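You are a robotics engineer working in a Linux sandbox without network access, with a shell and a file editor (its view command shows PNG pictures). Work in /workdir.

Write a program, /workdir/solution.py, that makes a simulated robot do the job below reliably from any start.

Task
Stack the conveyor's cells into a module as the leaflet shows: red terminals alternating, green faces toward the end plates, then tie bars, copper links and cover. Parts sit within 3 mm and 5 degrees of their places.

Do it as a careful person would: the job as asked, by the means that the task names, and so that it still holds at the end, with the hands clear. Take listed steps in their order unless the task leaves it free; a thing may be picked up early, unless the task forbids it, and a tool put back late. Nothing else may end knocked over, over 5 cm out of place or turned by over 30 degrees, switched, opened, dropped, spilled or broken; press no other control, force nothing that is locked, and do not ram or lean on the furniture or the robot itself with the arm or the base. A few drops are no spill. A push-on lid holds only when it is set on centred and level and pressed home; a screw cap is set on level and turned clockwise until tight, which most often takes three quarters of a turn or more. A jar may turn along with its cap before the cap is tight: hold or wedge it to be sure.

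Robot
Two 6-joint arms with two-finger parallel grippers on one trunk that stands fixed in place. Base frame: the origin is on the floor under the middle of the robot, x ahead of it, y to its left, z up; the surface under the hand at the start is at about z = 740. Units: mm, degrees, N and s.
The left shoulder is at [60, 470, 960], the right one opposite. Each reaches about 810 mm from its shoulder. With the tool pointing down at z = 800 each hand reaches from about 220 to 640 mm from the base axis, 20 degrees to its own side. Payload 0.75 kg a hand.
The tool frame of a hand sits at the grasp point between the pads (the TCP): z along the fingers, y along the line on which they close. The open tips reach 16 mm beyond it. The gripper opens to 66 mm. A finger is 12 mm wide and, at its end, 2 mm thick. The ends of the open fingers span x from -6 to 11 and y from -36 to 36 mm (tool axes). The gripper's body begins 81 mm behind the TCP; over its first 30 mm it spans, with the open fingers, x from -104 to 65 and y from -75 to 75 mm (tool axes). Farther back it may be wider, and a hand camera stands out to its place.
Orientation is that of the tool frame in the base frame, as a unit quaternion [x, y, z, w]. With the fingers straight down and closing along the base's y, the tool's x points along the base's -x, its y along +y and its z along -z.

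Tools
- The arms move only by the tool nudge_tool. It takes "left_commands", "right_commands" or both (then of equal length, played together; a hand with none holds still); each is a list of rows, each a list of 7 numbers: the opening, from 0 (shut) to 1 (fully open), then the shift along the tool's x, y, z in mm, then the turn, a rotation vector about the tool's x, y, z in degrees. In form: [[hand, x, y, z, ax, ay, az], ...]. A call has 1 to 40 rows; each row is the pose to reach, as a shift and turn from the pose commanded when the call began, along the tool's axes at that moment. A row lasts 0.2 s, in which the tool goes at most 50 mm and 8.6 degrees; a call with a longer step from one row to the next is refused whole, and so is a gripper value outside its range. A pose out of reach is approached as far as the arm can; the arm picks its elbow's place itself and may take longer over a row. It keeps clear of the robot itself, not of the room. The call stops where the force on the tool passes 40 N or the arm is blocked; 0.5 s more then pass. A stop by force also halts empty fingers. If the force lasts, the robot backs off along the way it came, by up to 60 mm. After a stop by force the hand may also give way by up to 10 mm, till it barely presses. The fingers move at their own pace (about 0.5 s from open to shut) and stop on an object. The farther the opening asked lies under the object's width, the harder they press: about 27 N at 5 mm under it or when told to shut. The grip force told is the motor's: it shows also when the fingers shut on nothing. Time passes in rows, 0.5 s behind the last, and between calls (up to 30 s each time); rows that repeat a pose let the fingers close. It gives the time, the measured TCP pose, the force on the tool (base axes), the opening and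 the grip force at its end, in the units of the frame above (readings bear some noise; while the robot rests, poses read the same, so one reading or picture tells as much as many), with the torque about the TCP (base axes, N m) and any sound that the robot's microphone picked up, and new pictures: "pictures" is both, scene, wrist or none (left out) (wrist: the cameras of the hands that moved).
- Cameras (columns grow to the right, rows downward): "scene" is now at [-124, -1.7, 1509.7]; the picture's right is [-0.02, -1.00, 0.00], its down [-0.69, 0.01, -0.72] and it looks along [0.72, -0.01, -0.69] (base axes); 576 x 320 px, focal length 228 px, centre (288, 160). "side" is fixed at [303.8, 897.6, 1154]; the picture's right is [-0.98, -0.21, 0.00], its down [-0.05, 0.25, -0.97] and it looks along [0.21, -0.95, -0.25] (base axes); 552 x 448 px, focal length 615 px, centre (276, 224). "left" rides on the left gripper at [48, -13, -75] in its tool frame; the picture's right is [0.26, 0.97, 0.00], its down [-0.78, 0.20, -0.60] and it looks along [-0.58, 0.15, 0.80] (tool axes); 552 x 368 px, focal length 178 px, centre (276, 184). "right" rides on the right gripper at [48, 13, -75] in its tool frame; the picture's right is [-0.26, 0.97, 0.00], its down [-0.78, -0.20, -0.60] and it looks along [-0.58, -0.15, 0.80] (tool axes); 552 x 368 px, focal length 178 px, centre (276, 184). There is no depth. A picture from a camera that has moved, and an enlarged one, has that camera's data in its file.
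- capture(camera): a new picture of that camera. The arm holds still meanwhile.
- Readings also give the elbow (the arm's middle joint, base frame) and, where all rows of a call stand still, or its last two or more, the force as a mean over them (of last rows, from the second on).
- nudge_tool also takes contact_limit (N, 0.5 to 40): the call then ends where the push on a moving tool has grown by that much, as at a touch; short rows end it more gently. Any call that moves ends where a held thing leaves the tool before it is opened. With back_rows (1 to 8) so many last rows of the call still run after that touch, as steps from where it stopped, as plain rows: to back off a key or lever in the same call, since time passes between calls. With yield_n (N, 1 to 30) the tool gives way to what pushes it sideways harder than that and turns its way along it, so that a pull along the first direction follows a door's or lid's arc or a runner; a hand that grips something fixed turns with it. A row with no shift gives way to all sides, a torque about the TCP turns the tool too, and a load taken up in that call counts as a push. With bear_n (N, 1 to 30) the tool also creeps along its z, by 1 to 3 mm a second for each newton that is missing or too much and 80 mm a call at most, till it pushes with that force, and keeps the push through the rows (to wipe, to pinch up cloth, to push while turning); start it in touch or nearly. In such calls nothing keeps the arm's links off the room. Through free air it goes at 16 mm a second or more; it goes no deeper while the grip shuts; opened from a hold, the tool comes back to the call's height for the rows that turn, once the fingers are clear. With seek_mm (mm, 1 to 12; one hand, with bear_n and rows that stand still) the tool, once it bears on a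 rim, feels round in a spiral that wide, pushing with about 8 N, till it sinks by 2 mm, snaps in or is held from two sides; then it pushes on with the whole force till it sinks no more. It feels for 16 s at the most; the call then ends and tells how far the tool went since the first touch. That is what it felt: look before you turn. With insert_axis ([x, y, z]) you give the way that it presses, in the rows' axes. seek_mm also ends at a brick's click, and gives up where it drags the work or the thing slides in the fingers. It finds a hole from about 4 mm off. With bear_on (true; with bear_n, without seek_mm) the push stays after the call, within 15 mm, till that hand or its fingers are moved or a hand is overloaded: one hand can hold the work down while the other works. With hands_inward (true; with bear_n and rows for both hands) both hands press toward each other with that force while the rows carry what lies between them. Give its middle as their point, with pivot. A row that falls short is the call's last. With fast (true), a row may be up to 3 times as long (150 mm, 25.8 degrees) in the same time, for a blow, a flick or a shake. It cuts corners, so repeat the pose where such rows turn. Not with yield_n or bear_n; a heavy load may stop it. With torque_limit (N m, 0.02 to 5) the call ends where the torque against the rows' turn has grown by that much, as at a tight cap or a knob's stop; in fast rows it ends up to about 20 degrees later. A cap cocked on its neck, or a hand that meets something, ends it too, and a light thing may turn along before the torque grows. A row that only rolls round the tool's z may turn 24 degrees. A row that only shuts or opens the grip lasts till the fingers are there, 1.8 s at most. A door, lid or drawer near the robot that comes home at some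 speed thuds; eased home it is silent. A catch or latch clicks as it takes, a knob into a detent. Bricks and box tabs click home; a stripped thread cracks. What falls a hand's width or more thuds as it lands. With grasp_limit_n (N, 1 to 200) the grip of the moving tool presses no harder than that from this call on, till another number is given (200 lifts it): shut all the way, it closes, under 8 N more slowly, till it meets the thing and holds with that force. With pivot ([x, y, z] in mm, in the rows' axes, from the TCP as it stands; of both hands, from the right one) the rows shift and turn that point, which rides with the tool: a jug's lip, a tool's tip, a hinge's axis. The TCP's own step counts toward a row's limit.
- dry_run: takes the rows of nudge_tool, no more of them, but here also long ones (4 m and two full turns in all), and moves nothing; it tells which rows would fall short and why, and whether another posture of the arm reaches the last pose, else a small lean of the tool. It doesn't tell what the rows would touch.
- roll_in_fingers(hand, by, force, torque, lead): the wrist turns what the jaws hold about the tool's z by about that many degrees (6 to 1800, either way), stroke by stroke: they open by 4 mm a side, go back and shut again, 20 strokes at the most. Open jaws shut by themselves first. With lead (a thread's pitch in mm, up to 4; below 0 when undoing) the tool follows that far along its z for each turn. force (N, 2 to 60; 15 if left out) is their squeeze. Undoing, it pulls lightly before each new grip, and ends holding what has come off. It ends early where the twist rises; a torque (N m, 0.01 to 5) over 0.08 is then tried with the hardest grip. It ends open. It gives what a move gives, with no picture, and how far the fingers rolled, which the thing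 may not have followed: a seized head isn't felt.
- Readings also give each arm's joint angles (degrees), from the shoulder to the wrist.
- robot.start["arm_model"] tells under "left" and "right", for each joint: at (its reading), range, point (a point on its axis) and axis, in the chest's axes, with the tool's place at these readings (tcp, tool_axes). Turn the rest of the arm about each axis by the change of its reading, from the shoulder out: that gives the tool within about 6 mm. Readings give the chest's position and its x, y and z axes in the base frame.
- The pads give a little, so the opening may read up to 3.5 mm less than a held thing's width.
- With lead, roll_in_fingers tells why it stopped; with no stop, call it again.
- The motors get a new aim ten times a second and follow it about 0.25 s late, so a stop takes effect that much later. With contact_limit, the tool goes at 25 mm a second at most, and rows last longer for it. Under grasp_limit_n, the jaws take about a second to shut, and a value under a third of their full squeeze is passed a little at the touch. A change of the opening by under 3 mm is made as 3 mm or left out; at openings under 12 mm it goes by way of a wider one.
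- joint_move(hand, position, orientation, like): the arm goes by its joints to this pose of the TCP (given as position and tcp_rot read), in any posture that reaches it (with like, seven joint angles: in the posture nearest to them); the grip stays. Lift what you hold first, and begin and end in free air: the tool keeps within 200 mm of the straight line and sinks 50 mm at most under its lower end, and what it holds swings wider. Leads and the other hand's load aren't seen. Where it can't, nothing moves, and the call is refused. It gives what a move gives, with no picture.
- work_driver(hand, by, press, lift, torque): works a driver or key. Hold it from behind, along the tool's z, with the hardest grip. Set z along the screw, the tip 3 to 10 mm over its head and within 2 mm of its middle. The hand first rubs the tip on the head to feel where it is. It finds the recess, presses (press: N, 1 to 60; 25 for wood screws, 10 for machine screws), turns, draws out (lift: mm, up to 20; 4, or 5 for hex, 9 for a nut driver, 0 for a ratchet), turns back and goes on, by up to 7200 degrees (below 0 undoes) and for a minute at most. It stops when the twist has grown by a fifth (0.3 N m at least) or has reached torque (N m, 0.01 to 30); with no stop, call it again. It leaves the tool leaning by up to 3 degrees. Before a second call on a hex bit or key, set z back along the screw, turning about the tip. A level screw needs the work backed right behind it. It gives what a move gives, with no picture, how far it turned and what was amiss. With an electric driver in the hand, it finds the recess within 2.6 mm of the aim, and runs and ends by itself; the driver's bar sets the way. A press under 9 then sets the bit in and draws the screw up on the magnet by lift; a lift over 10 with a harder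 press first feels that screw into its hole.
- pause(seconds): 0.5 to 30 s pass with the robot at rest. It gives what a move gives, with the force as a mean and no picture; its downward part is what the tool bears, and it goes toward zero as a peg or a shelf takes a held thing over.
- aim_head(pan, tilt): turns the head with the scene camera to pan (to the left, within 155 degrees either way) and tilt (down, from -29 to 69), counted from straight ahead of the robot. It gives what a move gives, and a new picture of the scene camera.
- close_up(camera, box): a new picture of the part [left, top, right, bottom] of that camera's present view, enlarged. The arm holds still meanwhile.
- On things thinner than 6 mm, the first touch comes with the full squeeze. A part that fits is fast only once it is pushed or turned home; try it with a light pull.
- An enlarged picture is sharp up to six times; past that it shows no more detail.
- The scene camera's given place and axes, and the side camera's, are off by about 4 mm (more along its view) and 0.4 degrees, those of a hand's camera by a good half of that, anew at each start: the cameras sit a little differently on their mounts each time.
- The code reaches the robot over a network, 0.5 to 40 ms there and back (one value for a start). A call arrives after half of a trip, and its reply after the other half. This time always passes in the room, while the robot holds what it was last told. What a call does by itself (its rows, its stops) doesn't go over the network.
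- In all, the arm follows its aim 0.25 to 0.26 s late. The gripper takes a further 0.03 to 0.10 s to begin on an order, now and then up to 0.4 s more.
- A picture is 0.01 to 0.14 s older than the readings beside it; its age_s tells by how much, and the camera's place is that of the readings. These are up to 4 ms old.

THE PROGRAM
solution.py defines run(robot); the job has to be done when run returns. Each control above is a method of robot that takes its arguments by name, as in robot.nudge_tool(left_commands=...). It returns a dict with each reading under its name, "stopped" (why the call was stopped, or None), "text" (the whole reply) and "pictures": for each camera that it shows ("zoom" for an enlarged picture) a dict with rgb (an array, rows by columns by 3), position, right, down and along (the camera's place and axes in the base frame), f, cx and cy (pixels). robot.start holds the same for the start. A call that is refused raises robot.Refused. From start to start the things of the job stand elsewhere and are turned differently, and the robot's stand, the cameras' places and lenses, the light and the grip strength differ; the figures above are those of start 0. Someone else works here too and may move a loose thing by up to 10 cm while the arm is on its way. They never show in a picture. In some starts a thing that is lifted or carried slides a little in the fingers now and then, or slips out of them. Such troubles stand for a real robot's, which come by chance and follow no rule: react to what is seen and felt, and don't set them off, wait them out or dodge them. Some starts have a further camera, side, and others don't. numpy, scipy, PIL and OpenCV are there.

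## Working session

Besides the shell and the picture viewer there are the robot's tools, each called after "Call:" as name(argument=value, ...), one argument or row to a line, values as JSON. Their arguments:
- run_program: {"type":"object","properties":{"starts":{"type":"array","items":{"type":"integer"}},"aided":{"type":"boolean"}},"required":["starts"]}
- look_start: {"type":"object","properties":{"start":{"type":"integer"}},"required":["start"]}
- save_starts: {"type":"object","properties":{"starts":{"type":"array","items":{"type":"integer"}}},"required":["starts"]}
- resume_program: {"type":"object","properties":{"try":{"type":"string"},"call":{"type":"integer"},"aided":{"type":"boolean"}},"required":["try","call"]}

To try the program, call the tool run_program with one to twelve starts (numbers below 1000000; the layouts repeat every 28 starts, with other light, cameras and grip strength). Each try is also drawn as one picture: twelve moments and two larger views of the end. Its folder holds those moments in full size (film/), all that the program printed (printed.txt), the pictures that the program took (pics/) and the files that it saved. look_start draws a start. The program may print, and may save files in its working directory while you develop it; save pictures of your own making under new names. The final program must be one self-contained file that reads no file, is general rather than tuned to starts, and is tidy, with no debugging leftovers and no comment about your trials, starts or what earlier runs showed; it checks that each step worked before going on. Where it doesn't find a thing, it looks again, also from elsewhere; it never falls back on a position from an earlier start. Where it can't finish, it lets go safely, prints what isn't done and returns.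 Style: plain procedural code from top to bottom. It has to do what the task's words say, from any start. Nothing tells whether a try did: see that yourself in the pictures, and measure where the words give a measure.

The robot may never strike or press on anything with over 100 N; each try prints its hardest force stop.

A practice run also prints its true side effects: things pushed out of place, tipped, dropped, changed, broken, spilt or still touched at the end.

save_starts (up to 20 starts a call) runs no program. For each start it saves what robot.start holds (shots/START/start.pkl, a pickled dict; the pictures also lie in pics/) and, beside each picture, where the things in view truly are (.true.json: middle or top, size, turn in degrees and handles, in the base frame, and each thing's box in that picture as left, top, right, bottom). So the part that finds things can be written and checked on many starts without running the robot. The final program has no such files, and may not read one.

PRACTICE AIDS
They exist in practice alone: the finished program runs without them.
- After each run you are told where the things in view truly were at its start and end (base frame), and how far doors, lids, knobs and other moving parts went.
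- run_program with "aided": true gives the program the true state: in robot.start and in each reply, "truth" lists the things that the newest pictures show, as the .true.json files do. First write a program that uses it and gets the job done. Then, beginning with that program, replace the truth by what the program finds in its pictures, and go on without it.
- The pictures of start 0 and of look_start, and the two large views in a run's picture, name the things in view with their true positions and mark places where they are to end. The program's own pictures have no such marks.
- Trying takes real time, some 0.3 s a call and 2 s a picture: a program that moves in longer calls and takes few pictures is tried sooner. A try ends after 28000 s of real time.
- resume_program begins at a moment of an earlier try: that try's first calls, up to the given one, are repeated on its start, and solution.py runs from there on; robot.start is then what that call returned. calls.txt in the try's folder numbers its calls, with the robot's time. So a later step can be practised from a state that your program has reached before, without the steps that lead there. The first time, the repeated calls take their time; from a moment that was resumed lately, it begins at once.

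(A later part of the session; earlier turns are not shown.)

View /workdir/runs/003_start0/film.png

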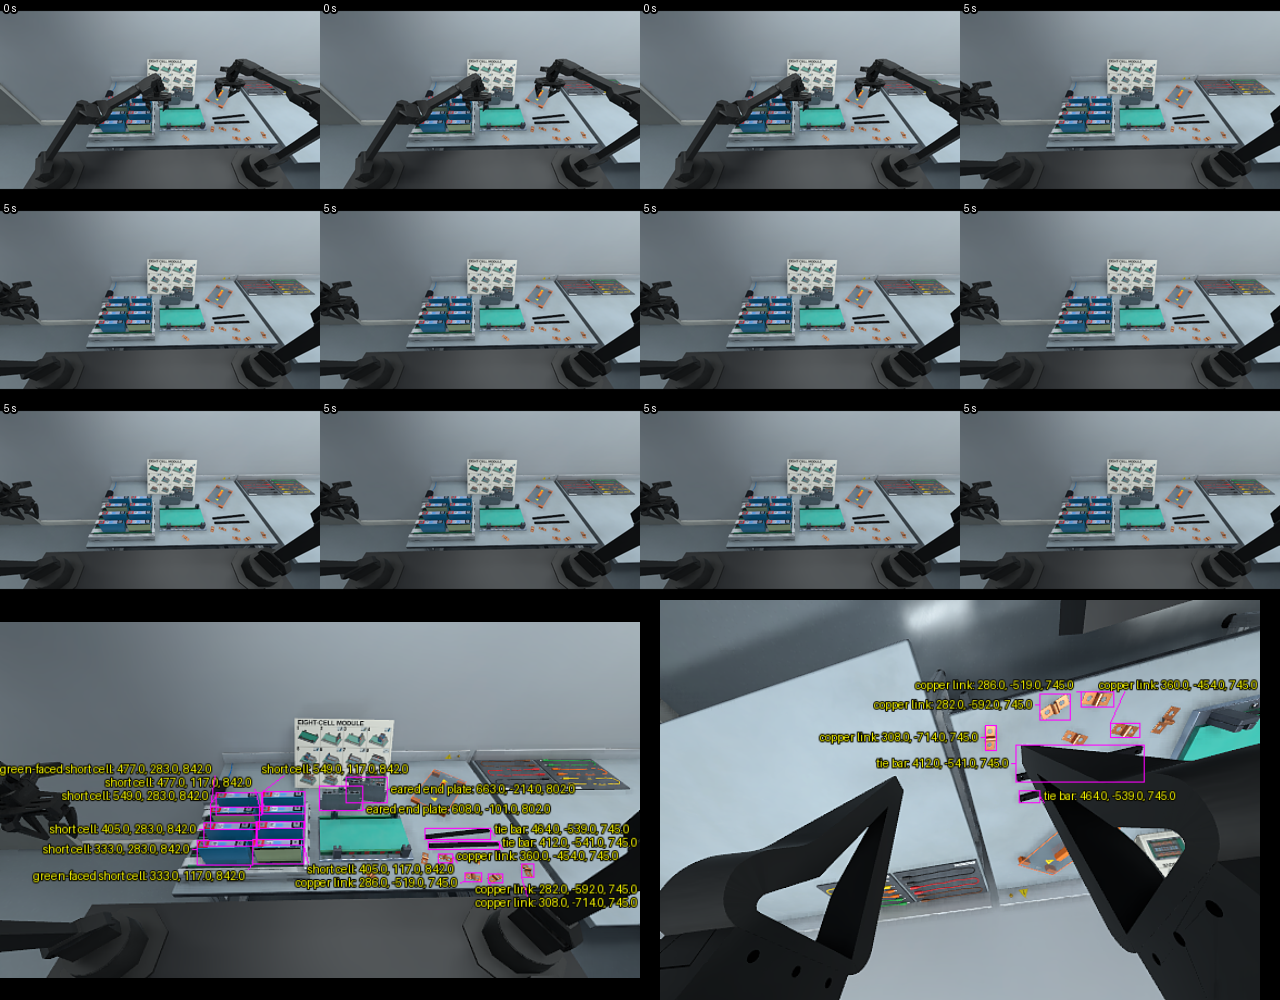

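```bash
cd /workdir; mkdir -p tmp; cat > mont.py <<'EOF'
import sys, cv2, numpy as np
# usage: mont.py out cols scale files...
out, cols, sc = sys.argv[1], int(sys.argv[2]), float(sys.argv[3])
ims=[]
for f in sys.argv[4:]:
    im=cv2.imread(f); im=cv2.resize(im,None,fx=sc,fy=sc,interpolation=cv2.INTER_CUBIC if sc>1 else cv2.INTER_AREA)
    cv2.putText(im,'/'.join(f.split('/')[-3::2]),(3,12),0,0.4,(0,255,255),1)
    ims.append(im)
h=max(i.shape[0] for i in ims); w=max(i.shape[1] for i in ims)
rows=(len(ims)+cols-1)//cols
M=np.zeros((rows*h,cols*w,3),np.uint8)
for k,i in enumerate(ims): M[k//cols*h:k//cols*h+i.shape[0],k%cols*w:k%cols*w+i.shape[1]]=i
cv2.imwrite(out,M)
EOF
python3 mont.py tmp/m.png 2 1.4 runs/003_start0/pics/00[4-9]_zoom.png
```

```text
(no output)
```

View /workdir/tmp/m.png

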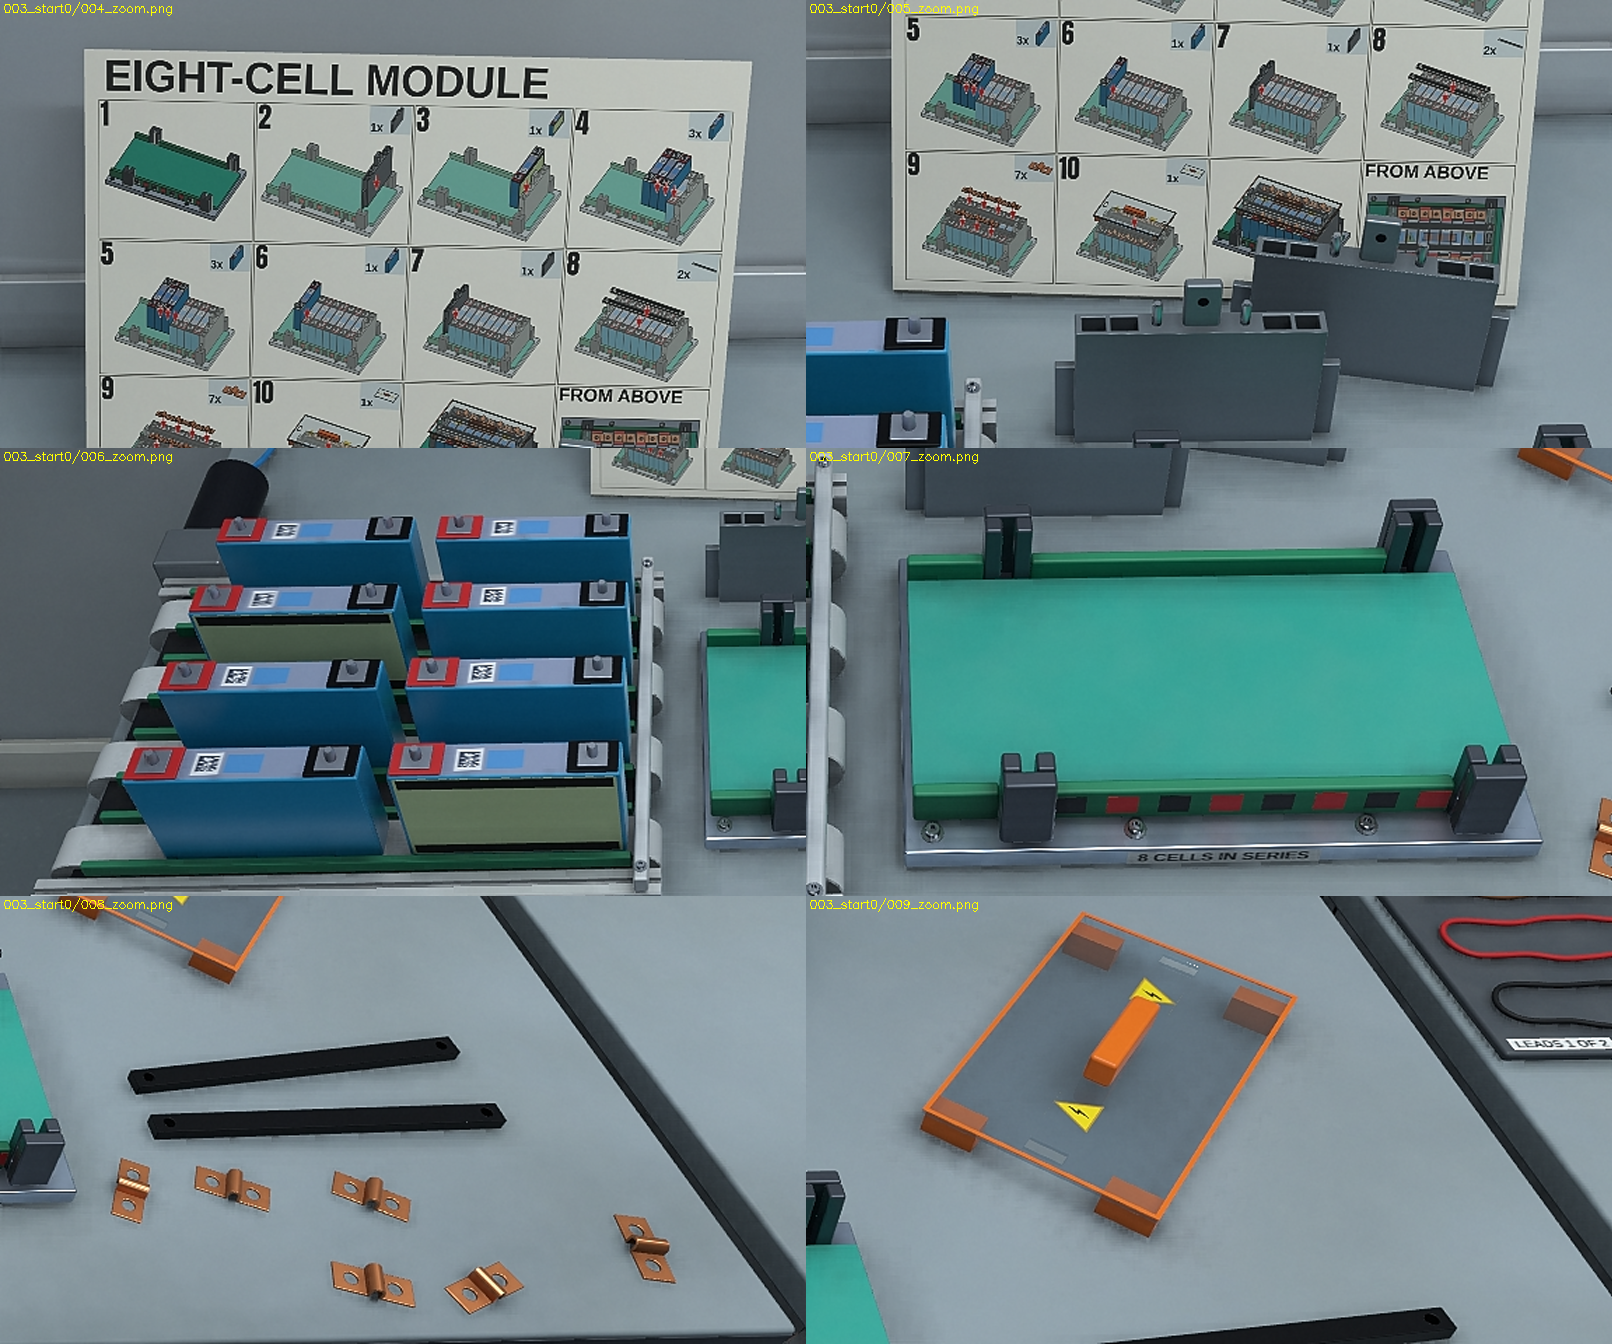

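```bash
cd /workdir; cat > solution.py <<'EOF'
import numpy as np, cv2
from scipy.spatial.transform import Rotation as R

def proj(p, X):
    d = np.array(X) - p['position']
    z = d @ p['along']
    return np.array([p['cx'] + p['f'] * (d @ p['right']) / z, p['cy'] + p['f'] * (d @ p['down']) / z])

def run(robot):
    r = robot.joint_move(hand='left', position=[250, 600, 1050], orientation=[0,1,0,0])
    q = (R.from_euler('y', -25, degrees=True) * R.from_quat([0,1,0,0])).as_quat()
    r = robot.joint_move(hand='right', position=[560, -170, 960], orientation=list(q))
    print(r['text'])
    r = robot.capture(camera='right')
    for y in (40, 90, 140, 190):
        for x in (170, 245, 320):
            r = robot.close_up(camera='right', box=[x, y, x+92, y+61])
EOF
```

```text
(no output)
```

Call:
run_program(
  starts=[0],
)

```text
start 0: the program ran to its end; ended at 4 s after 15 calls; force stops 0; side effects: none; picture: runs/004_start0/film.png
truly, at the start (base frame, mm): green-faced short cell middle [333.0, 117.0, 842.0], turned -180.0 degrees; short cell middle [405.0, 117.0, 842.0], turned -180.0 degrees; short cell middle [477.0, 117.0, 842.0], turned -180.0 degrees; short cell middle [549.0, 117.0, 842.0], turned -180.0 degrees; short cell middle [333.0, 283.0, 842.0], turned -180.0 degrees; short cell middle [405.0, 283.0, 842.0], turned -180.0 degrees; short cell middle [549.0, 283.0, 842.0], turned -180.0 degrees; green-faced short cell middle [477.0, 283.0, 842.0], turned -180.0 degrees; eared end plate middle [663.0, -214.0, 802.0], turned -12.0 degrees; tie bar middle [412.0, -541.0, 745.0], turned -89.0 degrees; eared end plate middle [608.0, -101.0, 802.0], turned 0.0 degrees; tie bar middle [464.0, -539.0, 745.0], turned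 -84.0 degrees; copper link middle [282.0, -592.0, 745.0], turned 112.0 degrees; copper link middle [360.0, -454.0, 745.0], turned -114.0 degrees; copper link middle [286.0, -519.0, 745.0], turned 72.0 degrees; copper link middle [308.0, -714.0, 745.0], turned -10.0 degrees
truly, at the end (base frame, mm): green-faced short cell middle [333.0, 117.0, 842.0], turned -180.0 degrees; short cell middle [405.0, 117.0, 842.0], turned -180.0 degrees; short cell middle [477.0, 117.0, 842.0], turned -180.0 degrees; short cell middle [549.0, 117.0, 842.0], turned -180.0 degrees; short cell middle [333.0, 283.0, 842.0], turned -180.0 degrees; short cell middle [405.0, 283.0, 842.0], turned -180.0 degrees; short cell middle [549.0, 283.0, 842.0], turned -180.0 degrees; green-faced short cell middle [477.0, 283.0, 842.0], turned -180.0 degrees; eared end plate middle [663.0, -214.0, 802.0], turned -12.0 degrees; tie bar middle [412.0, -541.0, 745.0], turned -89.0 degrees; eared end plate middle [608.0, -101.0, 802.0], turned 0.0 degrees; tie bar middle [464.0, -539.0, 745.0], turned -84.0 degrees; copper link middle [282.0, -592.0, 745.0], turned 112.0 degrees; copper link middle [360.0, -454.0, 745.0], turned -114.0 degrees; copper link middle [286.0, -519.0, 745.0], turned 72.0 degrees; copper link middle [308.0, -714.0, 745.0], turned -10.0 degrees
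time_s: 3.9
left_position: [250.6, 600.2, 1046.5]
left_tcp_rot: [0.0, 1.0, -0.004, -0.009]
left_force: [3.0, 1.2, 1.3]
left_ft_torque: [-0.02, 0.11, 0.03]
left_finger_gap: 66.0
left_finger_force: 0.1
left_joint angles: [-34.2, -23.5, 0.0, 115.9, -0.2, 88.7, -34.2]
left_elbow: [6.1, 433.0, 1259.1]
right_position: [554.0, -170.9, 949.7]
right_tcp_rot: [-0.004, 0.979, -0.007, 0.202]
right_force: [-5.3, -3.8, -1.0]
right_ft_torque: [-0.06, 0.11, -0.04]
right_finger_gap: 66.0
right_finger_force: 0.0
right_joint angles: [36.0, 33.7, 0.0, 64.6, -15.6, 63.7, 40.1]
right_elbow: [235.1, -342.8, 1176.0]
chest position: [-0.0, 0.1, 959.9]
chest axes: [[1.0, 0.0001, 0.0], [-0.0001, 1.0, 0.0], [0.0, 0.0, 1.0]]
head pan, tilt: [-1.2, 43.9]
```

```bash
cd /workdir; python3 mont.py tmp/m.png 3 1 runs/004_start0/pics/*_zoom.png runs/004_start0/pics/003_right.png
```

```text
(no output)
```

View /workdir/tmp/m.png

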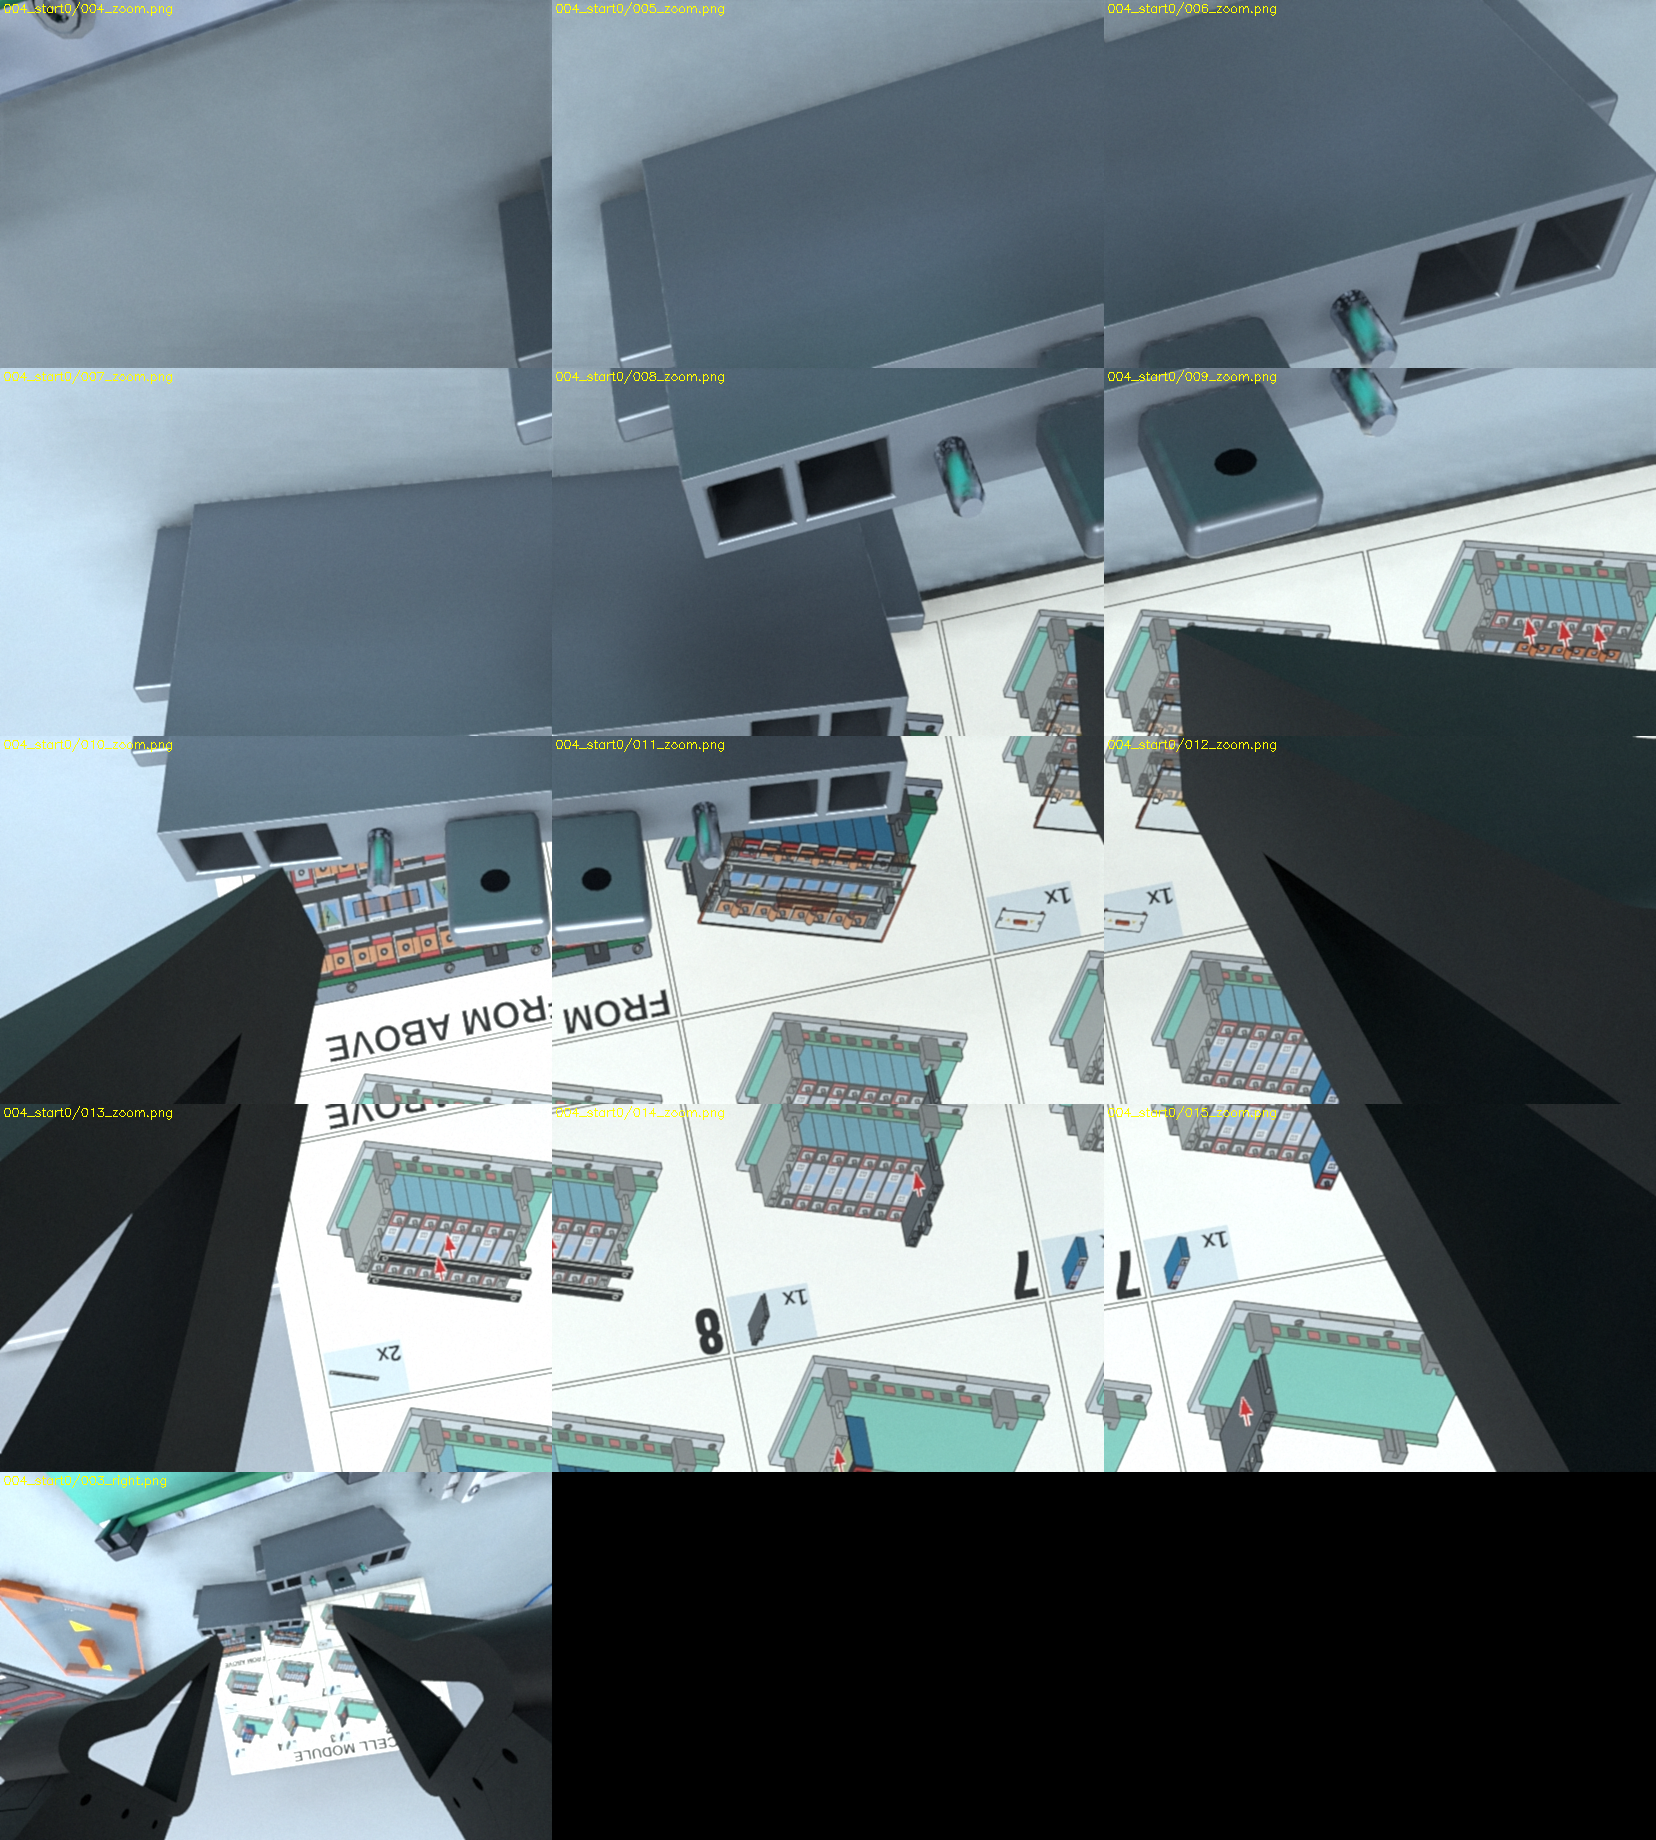

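```bash
cd /workdir; cat > solution.py <<'EOF'
import numpy as np, cv2, pickle
from scipy.spatial.transform import Rotation as R

def run(robot):
    r = robot.joint_move(hand='left', position=[200, 750, 1080], orientation=[0,1,0,0])
    r = robot.joint_move(hand='right', position=[120, -800, 1080], orientation=[0,1,0,0])
    r = robot.aim_head(pan=-12, tilt=50)
    p = r['pictures']['scene']
    f = p['f']
    w = f*0.62; h = w*320/576
    for cx, cy in ((288-w*0.9, 160), (288, 160), (288+w*0.9, 160), (288, 160-h*0.9), (288+w*0.9, 160-h*0.9), (288+w*0.9, 160+h*0.9),(288, 160+h*0.9)):
        robot.close_up(camera='scene', box=[cx-w/2, cy-h/2, cx+w/2, cy+h/2])
    robot.close_up(camera='scene', box=[288-w*1.2, 160-h*1.2, 288+w*1.2, 160+h*1.2])
EOF
```

```text
(no output)
```

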